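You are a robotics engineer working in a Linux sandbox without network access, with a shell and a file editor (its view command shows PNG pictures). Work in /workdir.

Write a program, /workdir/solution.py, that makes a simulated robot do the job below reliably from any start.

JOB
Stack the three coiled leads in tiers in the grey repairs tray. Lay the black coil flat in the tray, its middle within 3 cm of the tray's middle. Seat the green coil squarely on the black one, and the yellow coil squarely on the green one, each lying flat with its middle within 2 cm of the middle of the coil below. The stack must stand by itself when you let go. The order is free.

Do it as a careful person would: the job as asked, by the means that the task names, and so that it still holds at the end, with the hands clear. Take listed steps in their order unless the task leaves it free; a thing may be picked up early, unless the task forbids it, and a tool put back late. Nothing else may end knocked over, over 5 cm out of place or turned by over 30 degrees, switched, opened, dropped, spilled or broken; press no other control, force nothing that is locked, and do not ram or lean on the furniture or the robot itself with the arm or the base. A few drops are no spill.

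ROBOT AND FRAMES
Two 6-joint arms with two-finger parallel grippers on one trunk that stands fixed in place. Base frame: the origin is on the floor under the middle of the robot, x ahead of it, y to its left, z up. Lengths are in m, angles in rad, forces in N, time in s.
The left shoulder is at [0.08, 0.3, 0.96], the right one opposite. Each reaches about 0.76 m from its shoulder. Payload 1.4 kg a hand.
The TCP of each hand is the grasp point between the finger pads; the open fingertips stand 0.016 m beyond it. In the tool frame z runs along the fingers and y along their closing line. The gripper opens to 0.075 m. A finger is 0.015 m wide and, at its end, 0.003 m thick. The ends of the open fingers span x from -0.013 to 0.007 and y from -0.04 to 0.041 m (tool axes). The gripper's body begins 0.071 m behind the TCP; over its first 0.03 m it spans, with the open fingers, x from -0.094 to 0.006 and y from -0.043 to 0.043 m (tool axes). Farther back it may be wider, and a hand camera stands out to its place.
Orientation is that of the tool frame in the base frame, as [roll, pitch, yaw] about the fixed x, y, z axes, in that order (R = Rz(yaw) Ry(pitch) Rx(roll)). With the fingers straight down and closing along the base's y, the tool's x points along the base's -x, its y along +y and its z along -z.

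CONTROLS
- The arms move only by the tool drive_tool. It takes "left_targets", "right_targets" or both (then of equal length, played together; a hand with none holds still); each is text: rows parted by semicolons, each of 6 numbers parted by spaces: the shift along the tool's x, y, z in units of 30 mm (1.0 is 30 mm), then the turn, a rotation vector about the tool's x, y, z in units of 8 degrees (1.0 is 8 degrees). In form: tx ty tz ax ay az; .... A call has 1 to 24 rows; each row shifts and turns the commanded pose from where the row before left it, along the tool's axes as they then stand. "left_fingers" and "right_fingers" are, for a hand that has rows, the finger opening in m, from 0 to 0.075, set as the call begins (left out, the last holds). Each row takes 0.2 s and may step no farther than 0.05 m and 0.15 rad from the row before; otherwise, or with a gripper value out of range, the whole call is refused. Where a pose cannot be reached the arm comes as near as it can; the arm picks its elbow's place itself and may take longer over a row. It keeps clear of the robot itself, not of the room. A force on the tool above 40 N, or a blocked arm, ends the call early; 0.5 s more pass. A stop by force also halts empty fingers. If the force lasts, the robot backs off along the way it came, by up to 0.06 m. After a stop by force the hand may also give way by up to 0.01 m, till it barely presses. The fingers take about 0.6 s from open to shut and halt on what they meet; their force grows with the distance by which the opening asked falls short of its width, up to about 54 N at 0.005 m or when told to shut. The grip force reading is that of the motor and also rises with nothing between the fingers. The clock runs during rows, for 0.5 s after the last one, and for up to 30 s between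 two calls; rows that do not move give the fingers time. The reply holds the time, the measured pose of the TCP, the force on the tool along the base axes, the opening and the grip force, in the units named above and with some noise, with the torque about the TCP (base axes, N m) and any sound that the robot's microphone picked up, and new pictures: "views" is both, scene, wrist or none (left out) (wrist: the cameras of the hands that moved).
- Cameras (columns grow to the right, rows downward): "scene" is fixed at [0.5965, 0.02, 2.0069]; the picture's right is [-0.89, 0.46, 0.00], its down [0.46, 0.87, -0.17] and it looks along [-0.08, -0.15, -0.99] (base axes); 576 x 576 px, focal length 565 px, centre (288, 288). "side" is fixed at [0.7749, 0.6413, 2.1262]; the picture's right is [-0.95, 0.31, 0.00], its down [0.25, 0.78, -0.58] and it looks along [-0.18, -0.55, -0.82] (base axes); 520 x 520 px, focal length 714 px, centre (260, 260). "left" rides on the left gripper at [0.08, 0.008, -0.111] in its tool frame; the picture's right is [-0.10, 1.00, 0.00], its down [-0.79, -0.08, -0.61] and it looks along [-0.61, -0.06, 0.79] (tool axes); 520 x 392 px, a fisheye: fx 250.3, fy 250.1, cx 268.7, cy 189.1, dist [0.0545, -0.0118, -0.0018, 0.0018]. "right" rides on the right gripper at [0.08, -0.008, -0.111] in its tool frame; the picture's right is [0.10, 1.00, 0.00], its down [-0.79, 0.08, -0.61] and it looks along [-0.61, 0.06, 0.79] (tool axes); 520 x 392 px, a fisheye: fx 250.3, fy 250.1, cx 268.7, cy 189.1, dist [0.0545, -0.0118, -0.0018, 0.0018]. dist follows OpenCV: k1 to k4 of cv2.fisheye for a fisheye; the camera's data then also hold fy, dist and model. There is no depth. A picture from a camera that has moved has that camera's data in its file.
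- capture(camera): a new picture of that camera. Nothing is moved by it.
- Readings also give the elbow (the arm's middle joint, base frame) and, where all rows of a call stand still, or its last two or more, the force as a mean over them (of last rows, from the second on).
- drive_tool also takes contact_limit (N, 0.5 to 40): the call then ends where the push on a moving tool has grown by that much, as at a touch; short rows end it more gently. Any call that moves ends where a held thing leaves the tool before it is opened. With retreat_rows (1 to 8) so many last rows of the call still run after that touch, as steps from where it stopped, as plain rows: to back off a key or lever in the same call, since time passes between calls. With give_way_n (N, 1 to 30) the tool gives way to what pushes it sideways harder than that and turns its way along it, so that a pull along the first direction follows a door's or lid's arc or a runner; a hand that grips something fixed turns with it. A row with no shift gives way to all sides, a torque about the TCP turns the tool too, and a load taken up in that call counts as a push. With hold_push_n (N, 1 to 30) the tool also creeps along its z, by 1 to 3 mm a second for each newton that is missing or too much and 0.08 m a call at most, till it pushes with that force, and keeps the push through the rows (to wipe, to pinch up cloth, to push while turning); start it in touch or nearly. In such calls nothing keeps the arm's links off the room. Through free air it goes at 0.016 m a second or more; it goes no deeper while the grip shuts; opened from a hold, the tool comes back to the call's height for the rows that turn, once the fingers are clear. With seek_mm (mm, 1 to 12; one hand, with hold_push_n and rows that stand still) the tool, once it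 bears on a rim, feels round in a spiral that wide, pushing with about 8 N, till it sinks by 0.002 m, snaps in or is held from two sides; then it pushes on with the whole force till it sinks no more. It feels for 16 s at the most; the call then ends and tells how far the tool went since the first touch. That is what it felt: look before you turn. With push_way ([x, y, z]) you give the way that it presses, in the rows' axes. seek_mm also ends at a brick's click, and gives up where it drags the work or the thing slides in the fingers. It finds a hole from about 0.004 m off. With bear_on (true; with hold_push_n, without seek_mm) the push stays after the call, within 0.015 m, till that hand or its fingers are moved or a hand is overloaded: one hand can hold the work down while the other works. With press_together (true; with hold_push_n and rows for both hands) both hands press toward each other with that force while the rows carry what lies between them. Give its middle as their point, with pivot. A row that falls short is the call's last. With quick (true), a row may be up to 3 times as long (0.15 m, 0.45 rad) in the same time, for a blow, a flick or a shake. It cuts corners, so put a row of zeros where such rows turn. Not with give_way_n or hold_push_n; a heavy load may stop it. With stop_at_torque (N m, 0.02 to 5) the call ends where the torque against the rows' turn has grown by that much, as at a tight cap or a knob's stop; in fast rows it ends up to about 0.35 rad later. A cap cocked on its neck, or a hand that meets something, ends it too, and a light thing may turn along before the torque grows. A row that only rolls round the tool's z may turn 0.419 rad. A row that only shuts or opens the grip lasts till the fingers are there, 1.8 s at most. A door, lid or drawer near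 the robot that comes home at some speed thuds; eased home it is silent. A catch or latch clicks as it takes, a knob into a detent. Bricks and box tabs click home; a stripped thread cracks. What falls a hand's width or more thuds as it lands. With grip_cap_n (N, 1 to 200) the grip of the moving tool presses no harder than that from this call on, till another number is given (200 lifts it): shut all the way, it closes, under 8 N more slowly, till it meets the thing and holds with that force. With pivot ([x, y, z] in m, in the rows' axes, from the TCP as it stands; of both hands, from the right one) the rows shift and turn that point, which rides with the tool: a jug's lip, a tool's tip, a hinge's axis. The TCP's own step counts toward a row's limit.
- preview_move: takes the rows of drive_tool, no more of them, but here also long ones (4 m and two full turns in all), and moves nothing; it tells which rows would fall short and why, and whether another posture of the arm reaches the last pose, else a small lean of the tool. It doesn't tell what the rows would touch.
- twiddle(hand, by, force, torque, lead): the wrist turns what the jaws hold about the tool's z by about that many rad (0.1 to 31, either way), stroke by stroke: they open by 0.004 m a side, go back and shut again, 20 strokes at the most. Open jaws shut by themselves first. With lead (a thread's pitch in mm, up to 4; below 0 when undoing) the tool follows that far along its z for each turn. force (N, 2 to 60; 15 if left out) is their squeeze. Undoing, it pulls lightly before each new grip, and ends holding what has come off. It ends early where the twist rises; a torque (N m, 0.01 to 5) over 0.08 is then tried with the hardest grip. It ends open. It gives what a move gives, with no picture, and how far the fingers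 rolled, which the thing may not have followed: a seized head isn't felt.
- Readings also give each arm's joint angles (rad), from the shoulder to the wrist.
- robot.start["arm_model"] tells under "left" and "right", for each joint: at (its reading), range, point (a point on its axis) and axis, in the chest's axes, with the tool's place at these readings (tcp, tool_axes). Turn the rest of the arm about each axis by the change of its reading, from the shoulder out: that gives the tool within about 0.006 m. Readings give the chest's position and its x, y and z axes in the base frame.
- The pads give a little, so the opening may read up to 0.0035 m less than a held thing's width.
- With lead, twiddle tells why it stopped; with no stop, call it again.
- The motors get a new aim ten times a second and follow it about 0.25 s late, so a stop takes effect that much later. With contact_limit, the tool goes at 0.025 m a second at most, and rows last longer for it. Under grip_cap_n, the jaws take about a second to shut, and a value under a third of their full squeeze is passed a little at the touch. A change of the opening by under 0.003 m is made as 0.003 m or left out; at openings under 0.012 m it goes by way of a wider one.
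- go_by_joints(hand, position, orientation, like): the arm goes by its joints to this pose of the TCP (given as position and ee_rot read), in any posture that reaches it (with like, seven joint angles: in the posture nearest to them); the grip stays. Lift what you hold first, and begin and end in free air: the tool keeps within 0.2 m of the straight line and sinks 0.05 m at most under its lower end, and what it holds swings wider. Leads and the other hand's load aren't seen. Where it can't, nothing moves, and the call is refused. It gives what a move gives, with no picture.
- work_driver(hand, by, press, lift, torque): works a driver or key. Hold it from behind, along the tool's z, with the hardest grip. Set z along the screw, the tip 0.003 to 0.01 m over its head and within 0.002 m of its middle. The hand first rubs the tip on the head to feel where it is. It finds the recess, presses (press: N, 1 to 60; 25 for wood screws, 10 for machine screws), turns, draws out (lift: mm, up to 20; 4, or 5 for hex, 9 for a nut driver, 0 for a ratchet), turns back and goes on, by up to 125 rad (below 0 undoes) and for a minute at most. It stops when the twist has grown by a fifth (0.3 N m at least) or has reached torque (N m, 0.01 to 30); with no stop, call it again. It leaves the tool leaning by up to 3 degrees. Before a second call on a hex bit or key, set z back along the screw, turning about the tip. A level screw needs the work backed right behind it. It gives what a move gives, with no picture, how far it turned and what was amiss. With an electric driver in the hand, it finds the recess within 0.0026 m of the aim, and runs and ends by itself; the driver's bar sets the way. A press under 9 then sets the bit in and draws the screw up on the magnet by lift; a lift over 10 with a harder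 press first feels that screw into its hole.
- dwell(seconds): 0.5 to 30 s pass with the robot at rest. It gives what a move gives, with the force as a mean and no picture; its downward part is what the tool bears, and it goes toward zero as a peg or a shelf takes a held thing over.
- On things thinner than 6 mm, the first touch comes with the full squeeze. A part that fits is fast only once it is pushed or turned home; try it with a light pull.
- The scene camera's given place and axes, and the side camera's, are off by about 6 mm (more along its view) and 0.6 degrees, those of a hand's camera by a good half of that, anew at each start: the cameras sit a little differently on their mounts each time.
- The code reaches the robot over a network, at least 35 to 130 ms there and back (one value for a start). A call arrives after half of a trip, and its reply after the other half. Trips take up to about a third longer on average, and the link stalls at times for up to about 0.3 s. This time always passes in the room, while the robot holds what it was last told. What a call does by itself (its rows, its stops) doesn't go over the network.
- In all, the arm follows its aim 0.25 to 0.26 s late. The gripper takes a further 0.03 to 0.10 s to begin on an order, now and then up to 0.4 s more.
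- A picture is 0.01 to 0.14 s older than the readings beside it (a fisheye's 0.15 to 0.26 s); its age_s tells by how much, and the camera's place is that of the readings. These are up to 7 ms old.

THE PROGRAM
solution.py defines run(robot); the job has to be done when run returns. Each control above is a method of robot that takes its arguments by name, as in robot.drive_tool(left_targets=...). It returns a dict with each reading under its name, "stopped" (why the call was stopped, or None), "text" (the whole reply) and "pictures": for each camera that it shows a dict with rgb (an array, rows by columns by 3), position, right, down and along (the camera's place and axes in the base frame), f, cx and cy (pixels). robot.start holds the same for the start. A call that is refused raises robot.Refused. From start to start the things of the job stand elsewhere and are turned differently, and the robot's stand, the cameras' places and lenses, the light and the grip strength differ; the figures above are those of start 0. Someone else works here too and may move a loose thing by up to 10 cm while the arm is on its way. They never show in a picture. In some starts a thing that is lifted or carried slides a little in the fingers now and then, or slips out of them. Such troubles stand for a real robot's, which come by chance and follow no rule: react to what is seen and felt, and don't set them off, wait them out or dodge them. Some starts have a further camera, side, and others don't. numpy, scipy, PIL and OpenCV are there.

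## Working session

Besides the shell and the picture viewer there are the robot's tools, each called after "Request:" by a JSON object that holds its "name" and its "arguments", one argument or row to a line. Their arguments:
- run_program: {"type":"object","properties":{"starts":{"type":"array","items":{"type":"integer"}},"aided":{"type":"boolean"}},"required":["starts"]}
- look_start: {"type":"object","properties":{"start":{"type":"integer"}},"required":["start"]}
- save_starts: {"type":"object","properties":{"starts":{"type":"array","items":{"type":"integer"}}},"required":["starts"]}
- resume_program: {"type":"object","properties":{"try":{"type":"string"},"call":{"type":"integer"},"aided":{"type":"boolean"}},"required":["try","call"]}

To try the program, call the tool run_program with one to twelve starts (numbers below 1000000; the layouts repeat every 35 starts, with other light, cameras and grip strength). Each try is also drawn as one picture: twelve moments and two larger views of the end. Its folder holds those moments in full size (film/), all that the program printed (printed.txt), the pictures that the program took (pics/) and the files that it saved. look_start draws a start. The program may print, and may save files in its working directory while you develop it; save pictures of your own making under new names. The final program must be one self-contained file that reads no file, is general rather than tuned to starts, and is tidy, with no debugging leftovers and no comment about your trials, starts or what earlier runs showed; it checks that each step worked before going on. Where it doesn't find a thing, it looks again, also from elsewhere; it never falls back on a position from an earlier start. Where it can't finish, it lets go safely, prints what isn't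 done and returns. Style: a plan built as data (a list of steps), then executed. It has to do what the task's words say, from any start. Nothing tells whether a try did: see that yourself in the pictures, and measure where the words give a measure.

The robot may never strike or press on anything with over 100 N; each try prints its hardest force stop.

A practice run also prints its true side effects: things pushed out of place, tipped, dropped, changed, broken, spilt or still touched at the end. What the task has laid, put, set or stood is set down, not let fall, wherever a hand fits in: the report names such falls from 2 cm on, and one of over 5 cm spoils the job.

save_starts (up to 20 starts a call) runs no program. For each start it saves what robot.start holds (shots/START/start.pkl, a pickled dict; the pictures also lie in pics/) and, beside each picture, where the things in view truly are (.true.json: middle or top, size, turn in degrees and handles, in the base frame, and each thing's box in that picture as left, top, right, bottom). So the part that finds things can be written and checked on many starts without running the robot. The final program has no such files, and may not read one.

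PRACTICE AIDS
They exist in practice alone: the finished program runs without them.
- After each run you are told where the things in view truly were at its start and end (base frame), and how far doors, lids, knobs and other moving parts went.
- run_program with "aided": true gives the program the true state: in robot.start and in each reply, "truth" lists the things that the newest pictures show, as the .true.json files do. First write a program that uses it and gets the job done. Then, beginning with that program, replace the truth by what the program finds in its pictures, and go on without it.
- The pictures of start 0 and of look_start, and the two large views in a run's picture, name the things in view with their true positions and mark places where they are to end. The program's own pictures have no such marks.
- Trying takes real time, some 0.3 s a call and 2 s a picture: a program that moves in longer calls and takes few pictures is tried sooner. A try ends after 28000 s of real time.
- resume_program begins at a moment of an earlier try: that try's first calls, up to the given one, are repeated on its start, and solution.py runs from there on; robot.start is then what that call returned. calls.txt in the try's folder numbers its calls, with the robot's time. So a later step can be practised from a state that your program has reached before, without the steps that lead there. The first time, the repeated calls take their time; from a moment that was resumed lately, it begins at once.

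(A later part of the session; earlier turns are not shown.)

Request:
{"name": "run_program", "arguments": {
  "starts": [35024,35025,35026,35027,35028,35029,35030,35031,35032,35033,35034]
}}

```text
start 35024: the program ran to its end; ended at 173 s after 96 calls; force stops 0; side effects: none; picture: runs/028_start35024/film.png
truly, at the start (base frame, m): coiled lead middle [0.604, 0.388, 0.915], turned 116.0 degrees; repairs tray top [0.57, 0.154, 0.904], turned -90.0 degrees; coiled lead middle [0.534, -0.208, 0.915], turned 5.0 degrees; coiled lead middle [0.75, -0.111, 0.915], turned -87.0 degrees; offcut of cable middle [0.438, -0.453, 0.883]; repairs tray middle [0.57, 0.154, 0.925], turned -90.0 degrees; case lid middle [0.182, -0.567, 1.06], turned to 0.0 degrees (shut 0.0, open 88.0); foil pack middle [0.26, -0.655, 0.715], turned -80.0 degrees; microphone case middle [0.199, -0.646, 1.074], turned -168.0 degrees; manual middle [0.616, -0.62, 0.904], turned -76.0 degrees
truly, at the end (base frame, m): coiled lead middle [0.565, 0.154, 0.919], turned 149.0 degrees; repairs tray top [0.57, 0.154, 0.904], turned -90.0 degrees; coiled lead middle [0.564, 0.151, 0.95], turned 86.0 degrees; coiled lead middle [0.565, 0.15, 0.98], turned -49.0 degrees; case lid middle [0.182, -0.567, 1.06], turned to 0.0 degrees (shut 0.0, open 88.0); offcut of cable middle [0.438, -0.453, 0.883]; microphone case middle [0.199, -0.646, 1.074], turned -168.0 degrees; repairs tray middle [0.57, 0.154, 0.925], turned -90.0 degrees
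truly, parts that move: case lid turns from 0 (shut) to 88 (open) degrees: 0 at the start, 0 to 0 on the way, 0 at the end; channel four level knob turns from 0 (shut) to 270 (open) degrees: 110 at the start, 110 to 110 on the way, 110 at the end; channel four bass knob turns from 0 (shut) to 270 (open) degrees: 70 at the start, 70 to 70 on the way, 70 at the end; channel four treble knob turns from 0 (shut) to 270 (open) degrees: 135 at the start, 135 to 135 on the way, 135 at the end; channel three level knob turns from 0 (shut) to 270 (open) degrees: 160 at the start, 160 to 160 on the way, 160 at the end; channel three bass knob turns from 0 (shut) to 270 (open) degrees: 110 at the start, 110 to 110 on the way, 110 at the end; channel four input slides from 0 (shut) to 0 (open) mm: -0 at the start, -0 to -0 on the way, -0 at the end; channel three treble knob turns from 0 (shut) to 270 (open) degrees: 70 at the start, 70 to 70 on the way, 70 at the end
Done: black, green and yellow are stacked in the tray.

start 35025: the program ran to its end; ended at 133 s after 81 calls; force stops 0; side effects: none; picture: runs/028_start35025/film.png
truly, at the start (base frame, m): coiled lead middle [0.525, 0.19, 0.915], turned -44.0 degrees; repairs tray top [0.52, -0.148, 0.904], turned -90.0 degrees; coiled lead middle [0.442, -0.459, 0.915], turned -139.0 degrees; coiled lead middle [0.684, -0.418, 0.915], turned 21.0 degrees; channel four level knob middle [0.603, 0.371, 0.944], turned to 110.0 degrees (shut 0.0, open 270.0); channel three level knob middle [0.603, 0.421, 0.944], turned to 160.0 degrees (shut 0.0, open 270.0); channel two level knob middle [0.603, 0.471, 0.944], turned to 135.0 degrees (shut 0.0, open 270.0); offcut of cable middle [0.388,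 -0.753, 0.883]; channel four bass knob middle [0.646, 0.371, 0.944], turned to 70.0 degrees (shut 0.0, open 270.0); channel three bass knob middle [0.646, 0.421, 0.944], turned to 110.0 degrees (shut 0.0, open 270.0); channel one level knob middle [0.603, 0.521, 0.944], turned to 70.0 degrees (shut 0.0, open 270.0); channel two bass knob middle [0.646, 0.471, 0.944], turned to 160.0 degrees (shut 0.0, open 270.0); channel four treble knob middle [0.689, 0.371, 0.944], turned to 135.0 degrees (shut 0.0, open 270.0); small mixer middle [0.665, 0.446, 0.917], turned -90.0 degrees; channel three treble knob middle [0.689, 0.421, 0.944], turned to 70.0 degrees (shut 0.0, open 270.0); case lid middle [0.132, -0.867, 1.06], turned to 0.0 degrees (shut 0.0, open 88.0)
truly, at the end (base frame, m): coiled lead middle [0.524, -0.149, 0.919], turned -78.0 degrees; repairs tray top [0.52, -0.148, 0.904], turned -90.0 degrees; coiled lead middle [0.528, -0.147, 0.95], turned -116.0 degrees; coiled lead middle [0.529, -0.145, 0.98], turned -10.0 degrees; repairs tray middle [0.52, -0.148, 0.925], turned -90.0 degrees; channel four level knob middle [0.603, 0.371, 0.944], turned to 110.0 degrees (shut 0.0, open 270.0); channel three level knob middle [0.603, 0.421, 0.944], turned to 160.0 degrees (shut 0.0, open 270.0); channel two level knob middle [0.603, 0.471, 0.944], turned to 135.0 degrees (shut 0.0, open 270.0); channel four bass knob middle [0.646, 0.371, 0.944], turned to 70.0 degrees (shut 0.0, open 270.0); channel three bass knob middle [0.646, 0.421, 0.944], turned to 110.0 degrees (shut 0.0, open 270.0); channel one level knob middle [0.603, 0.521, 0.944], turned to 70.0 degrees (shut 0.0, open 270.0); channel two bass knob middle [0.646, 0.471, 0.944], turned to 160.0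 degrees (shut 0.0, open 270.0)
truly, parts that move: channel four level knob turns from 0 (shut) to 270 (open) degrees: 110 at the start, 110 to 110 on the way, 110 at the end; channel three level knob turns from 0 (shut) to 270 (open) degrees: 160 at the start, 160 to 160 on the way, 160 at the end; channel two level knob turns from 0 (shut) to 270 (open) degrees: 135 at the start, 135 to 135 on the way, 135 at the end; channel four bass knob turns from 0 (shut) to 270 (open) degrees: 70 at the start, 70 to 70 on the way, 70 at the end; channel three bass knob turns from 0 (shut) to 270 (open) degrees: 110 at the start, 110 to 110 on the way, 110 at the end; channel one level knob turns from 0 (shut) to 270 (open) degrees: 70 at the start, 70 to 70 on the way, 70 at the end; channel two bass knob turns from 0 (shut) to 270 (open) degrees: 160 at the start, 160 to 160 on the way, 160 at the end; channel four treble knob turns from 0 (shut) to 270 (open) degrees: 135 at the start, 135 to 135 on the way, 135 at the end
Done: black, green and yellow are stacked in the tray.

start 35026: the program ran to its end; ended at 176 s after 93 calls; force stops 0; side effects: none; picture: runs/028_start35026/film.png
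truly, at the start (base frame, m): coiled lead middle [0.382, 0.064, 0.915], turned 16.0 degrees; repairs tray top [0.52, -0.199, 0.904], turned -90.0 degrees; coiled lead middle [0.46, -0.448, 0.917], turned -90.0 degrees; coiled lead middle [0.703, -0.437, 0.915], turned 67.0 degrees; offcut of cable middle [0.389, -0.552, 0.886]; case lid middle [0.132, -0.667, 1.06], turned to 0.0 degrees (shut 0.0, open 88.0); channel four level knob middle [0.603, 0.319, 0.944], turned to 110.0 degrees (shut 0.0, open 270.0); channel three level knob middle [0.603, 0.369, 0.944], turned to 160.0 degrees (shut 0.0, open 270.0); channel two level knob middle [0.603, 0.419, 0.944], turned to 135.0 degrees (shut 0.0, open 270.0); channel four bass knob middle [0.646, 0.319, 0.944], turned to 70.0 degrees (shut 0.0, open 270.0); channel one level knob middle [0.603, 0.469, 0.944], turned to 70.0 degrees (shut 0.0, open 270.0); channel three bass knob middle [0.646, 0.369, 0.944], turned to 110.0 degrees (shut 0.0, open 270.0); channel two bass knob middle [0.646, 0.419, 0.944], turned to 160.0 degrees (shut 0.0, open 270.0); small mixer middle [0.665, 0.394, 0.917], turned -90.0 degrees; channel one bass knob middle [0.646, 0.469, 0.944], turned to 135.0 degrees (shut 0.0, open 270.0); channel four treble knob middle [0.689, 0.319, 0.944], turned to 135.0 degrees (shut 0.0, open 270.0)
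truly, at the end (base frame, m): coiled lead middle [0.524, -0.2, 0.919], turned -50.0 degrees; repairs tray top [0.522, -0.199, 0.904], turned -90.0 degrees; coiled lead middle [0.522, -0.203, 0.95], turned 21.0 degrees; coiled lead middle [0.518, -0.205, 0.98], turned 21.0 degrees; repairs tray middle [0.522, -0.199, 0.925], turned -90.0 degrees; offcut of cable middle [0.39, -0.553, 0.884]; channel four level knob middle [0.603, 0.319, 0.944], turned to 110.0 degrees (shut 0.0, open 270.0); channel three level knob middle [0.603, 0.369, 0.944], turned to 160.0 degrees (shut 0.0, open 270.0); case lid middle [0.132, -0.667, 1.06], turned to 0.0 degrees (shut 0.0, open 88.0); channel two level knob middle [0.603, 0.419, 0.944], turned to 135.0 degrees (shut 0.0, open 270.0); channel one level knob middle [0.603, 0.469, 0.944], turned to 70.0 degrees (shut 0.0, open 270.0); channel four bass knob middle [0.646, 0.319, 0.944], turned to 70.0 degrees (shut 0.0, open 270.0); channel three bass knob middle [0.646, 0.369, 0.944], turned to 110.0 degrees (shut 0.0, open 270.0); channel two bass knob middle [0.646, 0.419, 0.944], turned to 160.0 degrees (shut 0.0, open 270.0); small mixer middle [0.665, 0.394, 0.917], turned -90.0 degrees; channel one bass knob middle [0.646, 0.469, 0.944], turned to 135.0 degrees (shut 0.0, open 270.0)
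truly, parts that move: case lid turns from 0 (shut) to 88 (open) degrees: 0 at the start, 0 to 0 on the way, 0 at the end; channel four level knob turns from 0 (shut) to 270 (open) degrees: 110 at the start, 110 to 110 on the way, 110 at the end; channel three level knob turns from 0 (shut) to 270 (open) degrees: 160 at the start, 160 to 160 on the way, 160 at the end; channel two level knob turns from 0 (shut) to 270 (open) degrees: 135 at the start, 135 to 135 on the way, 135 at the end; channel four bass knob turns from 0 (shut) to 270 (open) degrees: 70 at the start, 70 to 70 on the way, 70 at the end; channel one level knob turns from 0 (shut) to 270 (open) degrees: 70 at the start, 70 to 70 on the way, 70 at the end; channel three bass knob turns from 0 (shut) to 270 (open) degrees: 110 at the start, 110 to 110 on the way, 110 at the end; channel two bass knob turns from 0 (shut) to 270 (open) degrees: 160 at the start, 160 to 160 on the way, 160 at the end
Done: black, green and yellow are stacked in the tray.

start 35027: the program ran to its end; ended at 177 s after 91 calls; force stops 0; side effects: none; picture: runs/028_start35027/film.png
truly, at the start (base frame, m): coiled lead middle [0.683, 0.244, 0.915], turned 86.0 degrees; repairs tray top [0.642, 0.0, 0.904], turned -90.0 degrees; coiled lead middle [0.604, -0.367, 0.915], turned 8.0 degrees; coiled lead middle [0.817, -0.347, 0.915], turned 87.0 degrees; offcut of cable middle [0.438, -0.453, 0.883]; case lid middle [0.182, -0.567, 1.06], turned to 0.0 degrees (shut 0.0, open 88.0); foil pack middle [0.26, -0.655, 0.715], turned -80.0 degrees; microphone case middle [0.199, -0.646, 1.074], turned -168.0 degrees; manual middle [0.616, -0.62, 0.904], turned -76.0 degrees
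truly, at the end (base frame, m): coiled lead middle [0.628, 0.003, 0.919], turned 77.0 degrees; repairs tray top [0.646, 0.0, 0.904], turned -90.0 degrees; coiled lead middle [0.627, 0.002, 0.95], turned 55.0 degrees; coiled lead middle [0.625, 0.002, 0.98], turned 124.0 degrees; case lid middle [0.182, -0.567, 1.06], turned to 0.0 degrees (shut 0.0, open 88.0); offcut of cable middle [0.438, -0.453, 0.883]; microphone case middle [0.199, -0.646, 1.074], turned -168.0 degrees
truly, parts that move: case lid turns from 0 (shut) to 88 (open) degrees: 0 at the start, 0 to 0 on the way, 0 at the end; channel four level knob turns from 0 (shut) to 270 (open) degrees: 110 at the start, 110 to 110 on the way, 110 at the end; channel four bass knob turns from 0 (shut) to 270 (open) degrees: 70 at the start, 70 to 70 on the way, 70 at the end; channel four treble knob turns from 0 (shut) to 270 (open) degrees: 135 at the start, 135 to 135 on the way, 135 at the end; channel three level knob turns from 0 (shut) to 270 (open) degrees: 160 at the start, 160 to 160 on the way, 160 at the end; channel three bass knob turns from 0 (shut) to 270 (open) degrees: 110 at the start, 110 to 110 on the way, 110 at the end; channel four input slides from 0 (shut) to 0 (open) mm: -0 at the start, -0 to -0 on the way, -0 at the end; channel three treble knob turns from 0 (shut) to 270 (open) degrees: 70 at the start, 70 to 70 on the way, 70 at the end
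Done: black, green and yellow are stacked in the tray.

start 35028: the program ran to its end; ended at 146 s after 83 calls; force stops 0; side effects: none; picture: runs/028_start35028/film.png
truly, at the start (base frame, m): coiled lead middle [0.592, 0.351, 0.915], turned -87.0 degrees; repairs tray top [0.52, 0.142, 0.904], turned -90.0 degrees; coiled lead middle [0.411, -0.136, 0.915], turned 149.0 degrees; coiled lead middle [0.679, -0.23, 0.915], turned -119.0 degrees; case lid middle [0.132, -0.617, 1.06], turned to 0.0 degrees (shut 0.0, open 88.0); offcut of cable middle [0.388, -0.503, 0.883]; microphone case middle [0.149, -0.696, 1.074], turned -168.0 degrees; repairs tray middle [0.52, 0.142, 0.925], turned -90.0 degrees; foil pack middle [0.21, -0.705, 0.715], turned -80.0 degrees; manual middle [0.566, -0.67, 0.904], turned -76.0 degrees; headphone stand middle [0.1, -0.866, 1.056], turned -22.0 degrees; headphones middle [0.1, -0.866, 1.074], turned -22.0 degrees; remote control middle [0.576, -0.7, 0.915], turned -20.0 degrees
truly, at the end (base frame, m): coiled lead middle [0.52, 0.142, 0.919], turned -117.0 degrees; repairs tray top [0.52, 0.142, 0.904], turned -90.0 degrees; coiled lead middle [0.516, 0.141, 0.949], turned 91.0 degrees; coiled lead middle [0.512, 0.137, 0.98], turned -82.0 degrees; offcut of cable middle [0.388, -0.503, 0.883]; repairs tray middle [0.52, 0.142, 0.925], turned -90.0 degrees; case lid middle [0.132, -0.617, 1.06], turned to 0.0 degrees (shut 0.0, open 88.0); microphone case middle [0.149, -0.696, 1.074], turned -168.0 degrees
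truly, parts that move: case lid turns from 0 (shut) to 88 (open) degrees: 0 at the start, 0 to 0 on the way, 0 at the end; channel four level knob turns from 0 (shut) to 270 (open) degrees: 110 at the start, 110 to 110 on the way, 110 at the end; channel four bass knob turns from 0 (shut) to 270 (open) degrees: 70 at the start, 70 to 70 on the way, 70 at the end; channel four treble knob turns from 0 (shut) to 270 (open) degrees: 135 at the start, 135 to 135 on the way, 135 at the end; channel three level knob turns from 0 (shut) to 270 (open) degrees: 160 at the start, 160 to 160 on the way, 160 at the end; channel four input slides from 0 (shut) to 0 (open) mm: -0 at the start, -0 to -0 on the way, -0 at the end; channel three bass knob turns from 0 (shut) to 270 (open) degrees: 110 at the start, 110 to 110 on the way, 110 at the end; channel three treble knob turns from 0 (shut) to 270 (open) degrees: 70 at the start, 70 to 70 on the way, 70 at the end
Done: black, green and yellow are stacked in the tray.

start 35029: the program ran to its end; ended at 131 s after 81 calls; force stops 0; side effects: none; picture: runs/028_start35029/film.png
truly, at the start (base frame, m): coiled lead middle [0.627, 0.236, 0.915], turned 98.0 degrees; repairs tray top [0.558, 0.0, 0.904], turned -90.0 degrees; coiled lead middle [0.379, -0.27, 0.915], turned 81.0 degrees; coiled lead middle [0.68, -0.347, 0.915], turned -153.0 degrees; case lid middle [0.132, -0.567, 1.06], turned to 0.0 degrees (shut 0.0, open 88.0); rear case latch middle [0.221, -0.576, 1.174], turned to -0.0 degrees (shut 0.0, open 80.0); offcut of cable middle [0.388, -0.453, 0.883]; microphone case middle [0.149, -0.646, 1.074], turned -168.0 degrees; foil pack middle [0.21, -0.655, 0.715], turned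 -80.0 degrees; manual middle [0.566, -0.62, 0.904], turned -76.0 degrees; remote control middle [0.576, -0.65, 0.915], turned -20.0 degrees; repairs tray middle [0.558, 0.0, 0.925], turned -90.0 degrees; channel four level knob middle [0.641, 0.519, 0.944], turned to 110.0 degrees (shut 0.0, open 270.0); channel three level knob middle [0.641, 0.569, 0.944], turned to 160.0 degrees (shut 0.0, open 270.0); channel four bass knob middle [0.684, 0.519, 0.944], turned to 70.0 degrees (shut 0.0, open 270.0)
truly, at the end (base frame, m): coiled lead middle [0.557, 0.002, 0.919], turned 76.0 degrees; repairs tray top [0.559, 0.0, 0.904], turned -90.0 degrees; coiled lead middle [0.557, 0.005, 0.95], turned 67.0 degrees; coiled lead middle [0.555, 0.003, 0.98], turned -103.0 degrees; offcut of cable middle [0.388, -0.453, 0.883]; case lid middle [0.132, -0.567, 1.06], turned to 0.0 degrees (shut 0.0, open 88.0); rear case latch middle [0.221, -0.576, 1.174], turned to -0.0 degrees (shut 0.0, open 80.0); microphone case middle [0.149, -0.646, 1.074], turned -168.0 degrees; repairs tray middle [0.559, 0.0, 0.925], turned -90.0 degrees
truly, parts that move: case lid turns from 0 (shut) to 88 (open) degrees: 0 at the start, 0 to 0 on the way, 0 at the end; rear case latch turns from 0 (shut) to 80 (open) degrees: -0 at the start, -0 to -0 on the way, -0 at the end; channel four level knob turns from 0 (shut) to 270 (open) degrees: 110 at the start, 110 to 110 on the way, 110 at the end; channel three level knob turns from 0 (shut) to 270 (open) degrees: 160 at the start, 160 to 160 on the way, 160 at the end; channel four bass knob turns from 0 (shut) to 270 (open) degrees: 70 at the start, 70 to 70 on the way, 70 at the end; channel four treble knob turns from 0 (shut) to 270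 (open) degrees: 135 at the start, 135 to 135 on the way, 135 at the end; channel three bass knob turns from 0 (shut) to 270 (open) degrees: 110 at the start, 110 to 110 on the way, 110 at the end; channel four input slides from 0 (shut) to 0 (open) mm: -0 at the start, -0 to -0 on the way, -0 at the end
Done: black, green and yellow are stacked in the tray.

start 35030: the program ran to its end; ended at 180 s after 100 calls; force stops 0; side effects: none; picture: runs/028_start35030/film.png
truly, at the start (base frame, m): coiled lead middle [0.492, 0.212, 0.915], turned 131.0 degrees; repairs tray top [0.52, -0.127, 0.904], turned -90.0 degrees; coiled lead middle [0.454, -0.378, 0.918], turned -97.0 degrees; coiled lead middle [0.79, -0.397, 0.915], turned 106.0 degrees; case lid middle [0.132, -0.567, 1.06], turned to 0.0 degrees (shut 0.0, open 88.0); rear case latch middle [0.221, -0.576, 1.174], turned to -0.0 degrees (shut 0.0, open 80.0); offcut of cable middle [0.381, -0.459, 0.883]; microphone case middle [0.149, -0.646, 1.074], turned -168.0 degrees; front case latch middle [0.054, -0.612, 1.174], turned to -0.0 degrees (shut 0.0, open 80.0); channel four level knob middle [0.603, 0.391, 0.944], turned to 110.0 degrees (shut 0.0, open 270.0); channel three level knob middle [0.603, 0.441, 0.944], turned to 160.0 degrees (shut 0.0, open 270.0); channel four bass knob middle [0.646, 0.391, 0.944], turned to 70.0 degrees (shut 0.0, open 270.0); channel two level knob middle [0.603, 0.491, 0.944], turned to 135.0 degrees (shut 0.0, open 270.0); headphone stand middle [0.1, -0.816, 1.056], turned -22.0 degrees; foil pack middle [0.21, -0.655, 0.715], turned -80.0 degrees; headphones middle [0.1, -0.816, 1.074], turned -22.0 degrees
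truly, at the end (base frame, m): coiled lead middle [0.528, -0.134, 0.919], turned 67.0 degrees; repairs tray top [0.529, -0.13, 0.904], turned -90.0 degrees; coiled lead middle [0.521, -0.137, 0.95], turned -128.0 degrees; coiled lead middle [0.519, -0.135, 0.98], turned 76.0 degrees; offcut of cable middle [0.38, -0.456, 0.883]; case lid middle [0.132, -0.567, 1.06], turned to 0.0 degrees (shut 0.0, open 88.0); rear case latch middle [0.221, -0.576, 1.174], turned to -0.0 degrees (shut 0.0, open 80.0); repairs tray middle [0.529, -0.13, 0.925], turned -90.0 degrees; channel four level knob middle [0.603, 0.391, 0.944], turned to 110.0 degrees (shut 0.0, open 270.0); microphone case middle [0.149, -0.646, 1.074], turned -168.0 degrees; channel three level knob middle [0.603, 0.441, 0.944], turned to 160.0 degrees (shut 0.0, open 270.0); front case latch middle [0.054, -0.612, 1.174], turned to -0.0 degrees (shut 0.0, open 80.0); channel two level knob middle [0.603, 0.491, 0.944], turned to 135.0 degrees (shut 0.0, open 270.0); channel four bass knob middle [0.646, 0.391, 0.944], turned to 70.0 degrees (shut 0.0, open 270.0); channel three bass knob middle [0.646, 0.441, 0.944], turned to 110.0 degrees (shut 0.0, open 270.0); channel one level knob middle [0.603, 0.541, 0.944], turned to 70.0 degrees (shut 0.0, open 270.0)
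truly, parts that move: case lid turns from 0 (shut) to 88 (open) degrees: 0 at the start, 0 to 0 on the way, 0 at the end; rear case latch turns from 0 (shut) to 80 (open) degrees: -0 at the start, -0 to -0 on the way, -0 at the end; front case latch turns from 0 (shut) to 80 (open) degrees: -0 at the start, -0 to -0 on the way, -0 at the end; channel four level knob turns from 0 (shut) to 270 (open) degrees: 110 at the start, 110 to 110 on the way, 110 at the end; channel three level knob turns from 0 (shut) to 270 (open) degrees: 160 at the start, 160 to 160 on the way, 160 at the end; channel four bass knob turns from 0 (shut) to 270 (open) degrees: 70 at the start, 70 to 70 on the way, 70 at the end; channel two level knob turns from 0 (shut) to 270 (open) degrees: 135 at the start, 135 to 135 on the way, 135 at the end; channel three bass knob turns from 0 (shut) to 270 (open) degrees: 110 at the start, 110 to 110 on the way, 110 at the end
Done: black, green and yellow are stacked in the tray.

start 35031: the program ran to its end; ended at 160 s after 90 calls; force stops 0; side effects: none; picture: runs/028_start35031/film.png
truly, at the start (base frame, m): coiled lead middle [0.45, 0.417, 0.915], turned -162.0 degrees; repairs tray top [0.57, 0.033, 0.904], turned -90.0 degrees; coiled lead middle [0.584, -0.245, 0.915], turned 40.0 degrees; coiled lead middle [0.791, -0.278, 0.915], turned 127.0 degrees; offcut of cable middle [0.438, -0.553, 0.883]; channel four level knob middle [0.653, 0.551, 0.944], turned to 110.0 degrees (shut 0.0, open 270.0); channel three level knob middle [0.653, 0.601, 0.944], turned to 160.0 degrees (shut 0.0, open 270.0); channel two level knob middle [0.653, 0.651, 0.944], turned to 135.0 degrees (shut 0.0, open 270.0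); channel one level knob middle [0.653, 0.701, 0.944], turned to 70.0 degrees (shut 0.0, open 270.0); channel four bass knob middle [0.696, 0.551, 0.944], turned to 70.0 degrees (shut 0.0, open 270.0); channel three bass knob middle [0.696, 0.601, 0.944], turned to 110.0 degrees (shut 0.0, open 270.0); channel two bass knob middle [0.696, 0.651, 0.944], turned to 160.0 degrees (shut 0.0, open 270.0); small mixer middle [0.715, 0.626, 0.917], turned -90.0 degrees; channel one bass knob middle [0.696, 0.701, 0.944], turned to 135.0 degrees (shut 0.0, open 270.0); channel four treble knob middle [0.739, 0.551, 0.944], turned to 135.0 degrees (shut 0.0, open 270.0); channel three treble knob middle [0.739, 0.601, 0.944], turned to 70.0 degrees (shut 0.0, open 270.0)
truly, at the end (base frame, m): coiled lead middle [0.565, 0.036, 0.919], turned 119.0 degrees; repairs tray top [0.57, 0.033, 0.904], turned -90.0 degrees; coiled lead middle [0.566, 0.038, 0.95], turned 45.0 degrees; coiled lead middle [0.565, 0.038, 0.98], turned -177.0 degrees; offcut of cable middle [0.438, -0.553, 0.883]; case lid middle [0.182, -0.667, 1.06], turned to 0.0 degrees (shut 0.0, open 88.0); rear case latch middle [0.271, -0.676, 1.174], turned to -0.0 degrees (shut 0.0, open 80.0); repairs tray middle [0.57, 0.033, 0.925], turned -90.0 degrees
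truly, parts that move: channel four level knob turns from 0 (shut) to 270 (open) degrees: 110 at the start, 110 to 110 on the way, 110 at the end; channel three level knob turns from 0 (shut) to 270 (open) degrees: 160 at the start, 160 to 160 on the way, 160 at the end; channel two level knob turns from 0 (shut) to 270 (open) degrees: 135 at the start, 135 to 135 on the way, 135 at the end; channel one level knob turns from 0 (shut) to 270 (open) degrees: 70 at the start, 70 to 70 on the way, 70 at the end; channel four bass knob turns from 0 (shut) to 270 (open) degrees: 70 at the start, 70 to 70 on the way, 70 at the end; channel three bass knob turns from 0 (shut) to 270 (open) degrees: 110 at the start, 110 to 110 on the way, 110 at the end; channel two bass knob turns from 0 (shut) to 270 (open) degrees: 160 at the start, 160 to 160 on the way, 160 at the end; channel one bass knob turns from 0 (shut) to 270 (open) degrees: 135 at the start, 135 to 135 on the way, 135 at the end
Done: black, green and yellow are stacked in the tray.

start 35032: the program ran to its end; ended at 160 s after 91 calls; force stops 0; side effects: none; picture: runs/028_start35032/film.png
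truly, at the start (base frame, m): coiled lead middle [0.57, 0.295, 0.915], turned 111.0 degrees; repairs tray top [0.533, -0.05, 0.904], turned -90.0 degrees; coiled lead middle [0.501, -0.308, 0.915], turned -12.0 degrees; coiled lead middle [0.748, -0.212, 0.915], turned -71.0 degrees; offcut of cable middle [0.438, -0.503, 0.883]; repairs tray middle [0.533, -0.05, 0.925], turned -90.0 degrees; channel four level knob middle [0.617, 0.469, 0.944], turned to 110.0 degrees (shut 0.0, open 270.0); case lid middle [0.182, -0.617, 1.06], turned to 0.0 degrees (shut 0.0, open 88.0); channel three level knob middle [0.617, 0.519, 0.944], turned to 160.0 degrees (shut 0.0, open 270.0); channel four bass knob middle [0.66, 0.469, 0.944], turned to 70.0 degrees (shut 0.0, open 270.0); channel two level knob middle [0.617, 0.569, 0.944], turned to 135.0 degrees (shut 0.0, open 270.0); channel three bass knob middle [0.66, 0.519, 0.944], turned to 110.0 degrees (shut 0.0, open 270.0); channel four treble knob middle [0.703, 0.469, 0.944], turned to 135.0 degrees (shut 0.0, open 270.0); rear case latch middle [0.271, -0.626, 1.174], turned to -0.0 degrees (shut 0.0, open 80.0); foil pack middle [0.26, -0.705, 0.715], turned -80.0 degrees; small mixer middle [0.679, 0.544, 0.917], turned -90.0 degrees
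truly, at the end (base frame, m): coiled lead middle [0.537, -0.054, 0.919], turned 61.0 degrees; repairs tray top [0.536, -0.053, 0.904], turned -90.0 degrees; coiled lead middle [0.535, -0.055, 0.95], turned 55.0 degrees; coiled lead middle [0.531, -0.058, 0.98], turned -65.0 degrees; offcut of cable middle [0.438, -0.503, 0.883]; case lid middle [0.182, -0.617, 1.06], turned to 0.0 degrees (shut 0.0, open 88.0); rear case latch middle [0.271, -0.626, 1.174], turned to -0.0 degrees (shut 0.0, open 80.0); repairs tray middle [0.536, -0.053, 0.925], turned -90.0 degrees; channel four level knob middle [0.617, 0.469, 0.944], turned to 110.0 degrees (shut 0.0, open 270.0); front case latch middle [0.104, -0.662, 1.174], turned to -0.0 degrees (shut 0.0, open 80.0); microphone case middle [0.199, -0.696, 1.074], turned -168.0 degrees; channel three level knob middle [0.617, 0.519, 0.944], turned to 160.0 degrees (shut 0.0, open 270.0)
truly, parts that move: channel four level knob turns from 0 (shut) to 270 (open) degrees: 110 at the start, 110 to 110 on the way, 110 at the end; case lid turns from 0 (shut) to 88 (open) degrees: 0 at the start, 0 to 0 on the way, 0 at the end; channel three level knob turns from 0 (shut) to 270 (open) degrees: 160 at the start, 160 to 160 on the way, 160 at the end; channel four bass knob turns from 0 (shut) to 270 (open) degrees: 70 at the start, 70 to 70 on the way, 70 at the end; channel two level knob turns from 0 (shut) to 270 (open) degrees: 135 at the start, 135 to 135 on the way, 135 at the end; channel three bass knob turns from 0 (shut) to 270 (open) degrees: 110 at the start, 110 to 110 on the way, 110 at the end; channel four treble knob turns from 0 (shut) to 270 (open) degrees: 135 at the start, 135 to 135 on the way, 135 at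 the end; rear case latch turns from 0 (shut) to 80 (open) degrees: -0 at the start, -0 to -0 on the way, -0 at the end
Done: black, green and yellow are stacked in the tray.

start 35033: the program ran to its end; ended at 155 s after 87 calls; force stops 0; side effects: none; picture: runs/028_start35033/film.png
truly, at the start (base frame, m): coiled lead middle [0.571, 0.264, 0.915], turned -90.0 degrees; repairs tray top [0.578, 0.0, 0.904], turned -90.0 degrees; coiled lead middle [0.386, -0.258, 0.915], turned 159.0 degrees; coiled lead middle [0.766, -0.306, 0.915], turned -12.0 degrees; case lid middle [0.132, -0.567, 1.06], turned to 0.0 degrees (shut 0.0, open 88.0); rear case latch middle [0.221, -0.576, 1.174], turned to -0.0 degrees (shut 0.0, open 80.0); offcut of cable middle [0.388, -0.453, 0.883]; microphone case middle [0.149, -0.646, 1.074], turned -168.0 degrees; front case latch middle [0.054, -0.612, 1.174], turned to -0.0 degrees (shut 0.0, open 80.0); foil pack middle [0.21, -0.655, 0.715], turned -80.0 degrees; headphone stand middle [0.1, -0.816, 1.056], turned -22.0 degrees; headphones middle [0.1, -0.816, 1.074], turned -22.0 degrees; manual middle [0.566, -0.62, 0.904], turned -76.0 degrees; remote control middle [0.576, -0.65, 0.915], turned -20.0 degrees; repairs tray middle [0.578, 0.0, 0.925], turned -90.0 degrees; channel four level knob middle [0.661, 0.519, 0.944], turned to 110.0 degrees (shut 0.0, open 270.0)
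truly, at the end (base frame, m): coiled lead middle [0.572, 0.003, 0.919], turned -91.0 degrees; repairs tray top [0.579, -0.001, 0.904], turned -90.0 degrees; coiled lead middle [0.576, 0.006, 0.95], turned 86.0 degrees; coiled lead middle [0.576, 0.01, 0.98], turned 23.0 degrees; offcut of cable middle [0.388, -0.453, 0.883]; case lid middle [0.132, -0.567, 1.06], turned to 0.0 degrees (shut 0.0, open 88.0); rear case latch middle [0.221, -0.576, 1.174], turned to -0.0 degrees (shut 0.0, open 80.0); microphone case middle [0.149, -0.646, 1.074], turned -168.0 degrees; front case latch middle [0.054, -0.612, 1.174], turned to -0.0 degrees (shut 0.0, open 80.0)
truly, parts that move: case lid turns from 0 (shut) to 88 (open) degrees: 0 at the start, 0 to 0 on the way, 0 at the end; rear case latch turns from 0 (shut) to 80 (open) degrees: -0 at the start, -0 to -0 on the way, -0 at the end; front case latch turns from 0 (shut) to 80 (open) degrees: -0 at the start, -0 to -0 on the way, -0 at the end; channel four level knob turns from 0 (shut) to 270 (open) degrees: 110 at the start, 110 to 110 on the way, 110 at the end; channel four bass knob turns from 0 (shut) to 270 (open) degrees: 70 at the start, 70 to 70 on the way, 70 at the end; channel three level knob turns from 0 (shut) to 270 (open) degrees: 160 at the start, 160 to 160 on the way, 160 at the end; channel four treble knob turns from 0 (shut) to 270 (open) degrees: 135 at the start, 135 to 135 on the way, 135 at the end; channel three bass knob turns from 0 (shut) to 270 (open) degrees: 110 at the start, 110 to 110 on the way, 110 at the end
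Done: black, green and yellow are stacked in the tray.

start 35034: the program ran to its end; ended at 165 s after 96 calls; force stops 0; side effects: none; picture: runs/028_start35034/film.png
truly, at the start (base frame, m): coiled lead middle [0.495, 0.234, 0.915], turned 61.0 degrees; repairs tray top [0.52, -0.061, 0.904], turned -90.0 degrees; coiled lead middle [0.46, -0.31, 0.918], turned -90.0 degrees; coiled lead middle [0.799, -0.266, 0.915], turned -145.0 degrees; case lid middle [0.132, -0.567, 1.06], turned to 0.0 degrees (shut 0.0, open 88.0); offcut of cable middle [0.388, -0.453, 0.883]; microphone case middle [0.149, -0.646, 1.074], turned -168.0 degrees; channel four level knob middle [0.603, 0.457, 0.944], turned to 110.0 degrees (shut 0.0, open 270.0); foil pack middle [0.21, -0.655, 0.715], turned -80.0 degrees; channel three level knob middle [0.603, 0.507, 0.944], turned to 160.0 degrees (shut 0.0, open 270.0); channel four bass knob middle [0.646, 0.457, 0.944], turned to 70.0 degrees (shut 0.0, open 270.0); manual middle [0.566, -0.62, 0.904], turned -76.0 degrees; channel two level knob middle [0.603, 0.557, 0.944], turned to 135.0 degrees (shut 0.0, open 270.0); remote control middle [0.576, -0.65, 0.915], turned -20.0 degrees; channel three bass knob middle [0.646, 0.507, 0.944], turned to 110.0 degrees (shut 0.0, open 270.0); channel four treble knob middle [0.689, 0.457, 0.944], turned to 135.0 degrees (shut 0.0, open 270.0)
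truly, at the end (base frame, m): coiled lead middle [0.533, -0.068, 0.919], turned 109.0 degrees; repairs tray top [0.527, -0.069, 0.904], turned -89.0 degrees; coiled lead middle [0.535, -0.066, 0.949], turned -102.0 degrees; coiled lead middle [0.535, -0.068, 0.98], turned -91.0 degrees; offcut of cable middle [0.388, -0.453, 0.883]; case lid middle [0.132, -0.567, 1.06], turned to 0.0 degrees (shut 0.0, open 88.0); microphone case middle [0.149, -0.646, 1.074], turned -168.0 degrees; repairs tray middle [0.527, -0.069, 0.925], turned -89.0 degrees; channel four level knob middle [0.603, 0.457, 0.944], turned to 110.0 degrees (shut 0.0, open 270.0); channel three level knob middle [0.603, 0.507, 0.944], turned to 160.0 degrees (shut 0.0, open 270.0); channel four bass knob middle [0.646, 0.457, 0.944], turned to 70.0 degrees (shut 0.0, open 270.0)
truly, parts that move: case lid turns from 0 (shut) to 88 (open) degrees: 0 at the start, 0 to 0 on the way, 0 at the end; channel four level knob turns from 0 (shut) to 270 (open) degrees: 110 at the start, 110 to 110 on the way, 110 at the end; channel three level knob turns from 0 (shut) to 270 (open) degrees: 160 at the start, 160 to 160 on the way, 160 at the end; channel four bass knob turns from 0 (shut) to 270 (open) degrees: 70 at the start, 70 to 70 on the way, 70 at the end; channel two level knob turns from 0 (shut) to 270 (open) degrees: 135 at the start, 135 to 135 on the way, 135 at the end; channel three bass knob turns from 0 (shut) to 270 (open) degrees: 110 at the start, 110 to 110 on the way, 110 at the end; channel four treble knob turns from 0 (shut) to 270 (open) degrees: 135 at the start, 135 to 135 on the way, 135 at the end; channel four input slides from 0 (shut) to 0 (open) mm: -0 at the start,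 -0 to -0 on the way, -0 at the end
Done: black, green and yellow are stacked in the tray.
```

View /workdir/runs/027_start35018/film.png

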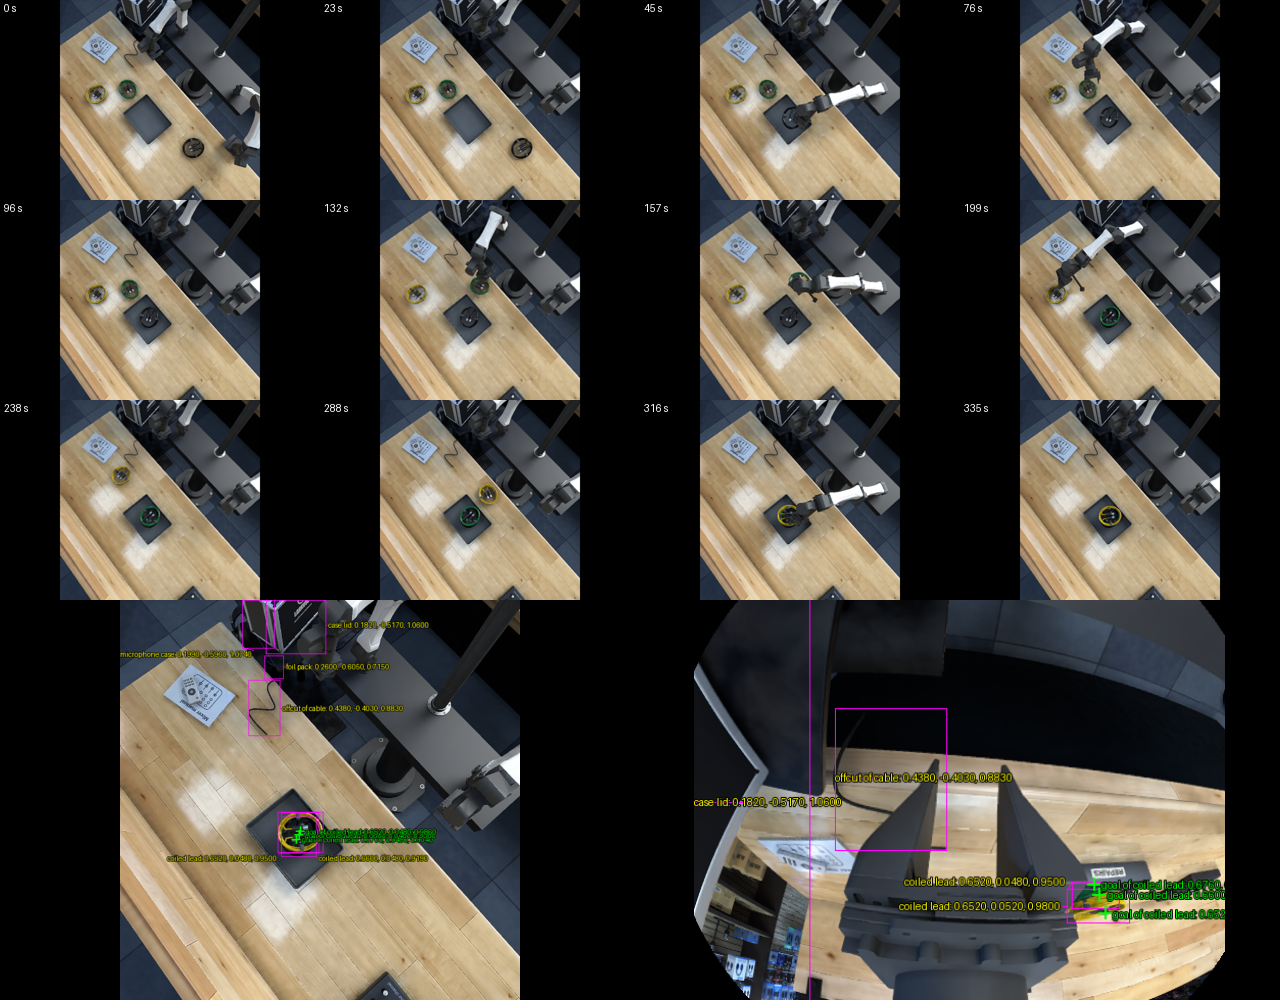

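View /workdir/runs/027_start35017/film.png

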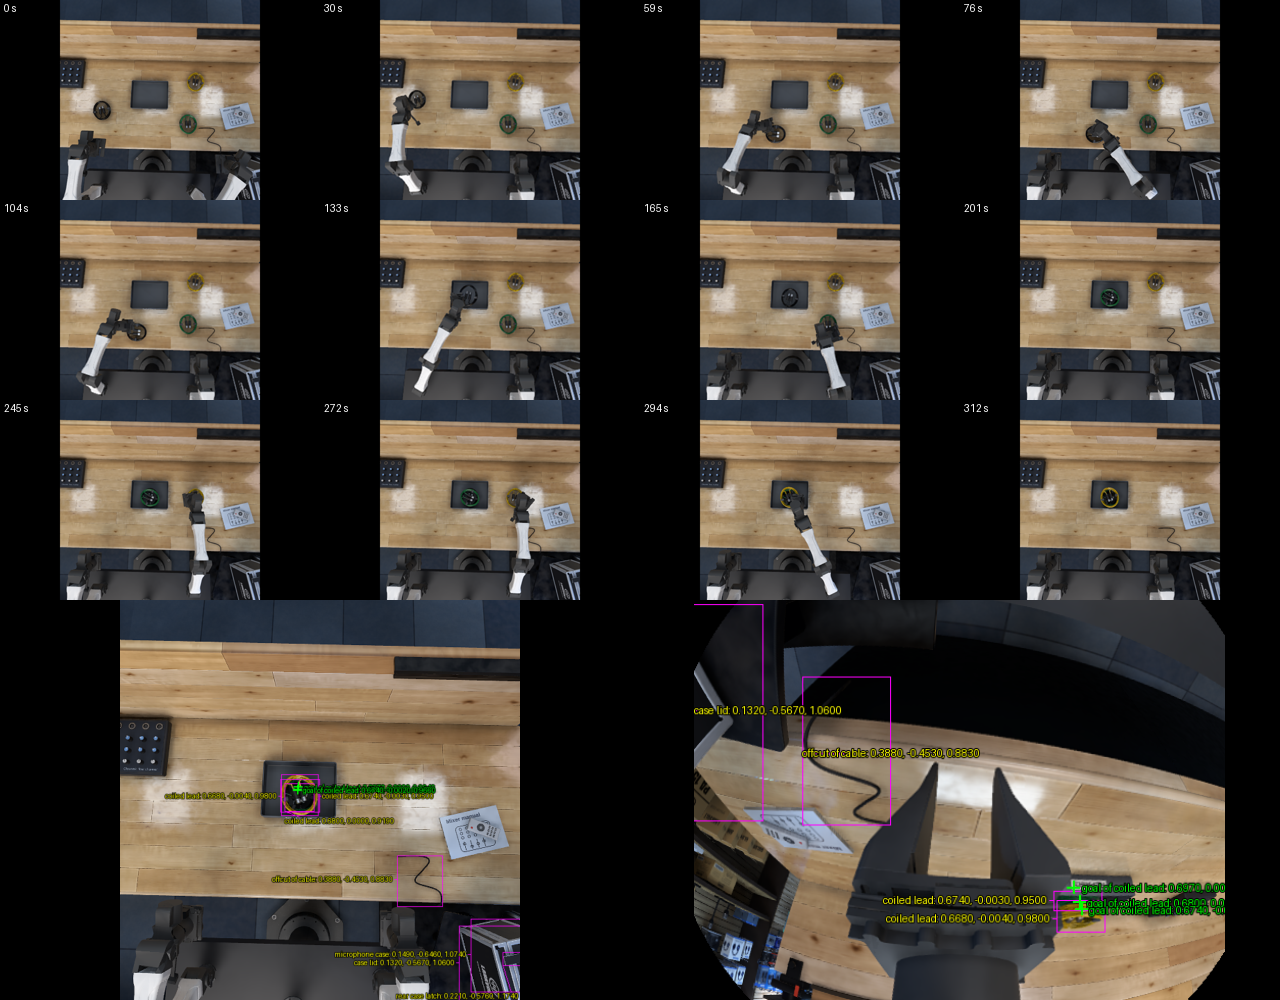

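```bash
cd /workdir; for d in runs/026* runs/027* runs/028*; do cmp -s solution.py $d/solution.py && echo same || echo DIFFERENT; done | sort | uniq -c; cat runs/02[678]*/printed.txt | sort | uniq -c; grep -nE 'open\(|truth|pickle|imwrite|np\.save|np\.load' solution.py; echo "grep done"
```

```text
     35 same
     35 Done: black, green and yellow are stacked in the tray.
grep done
```

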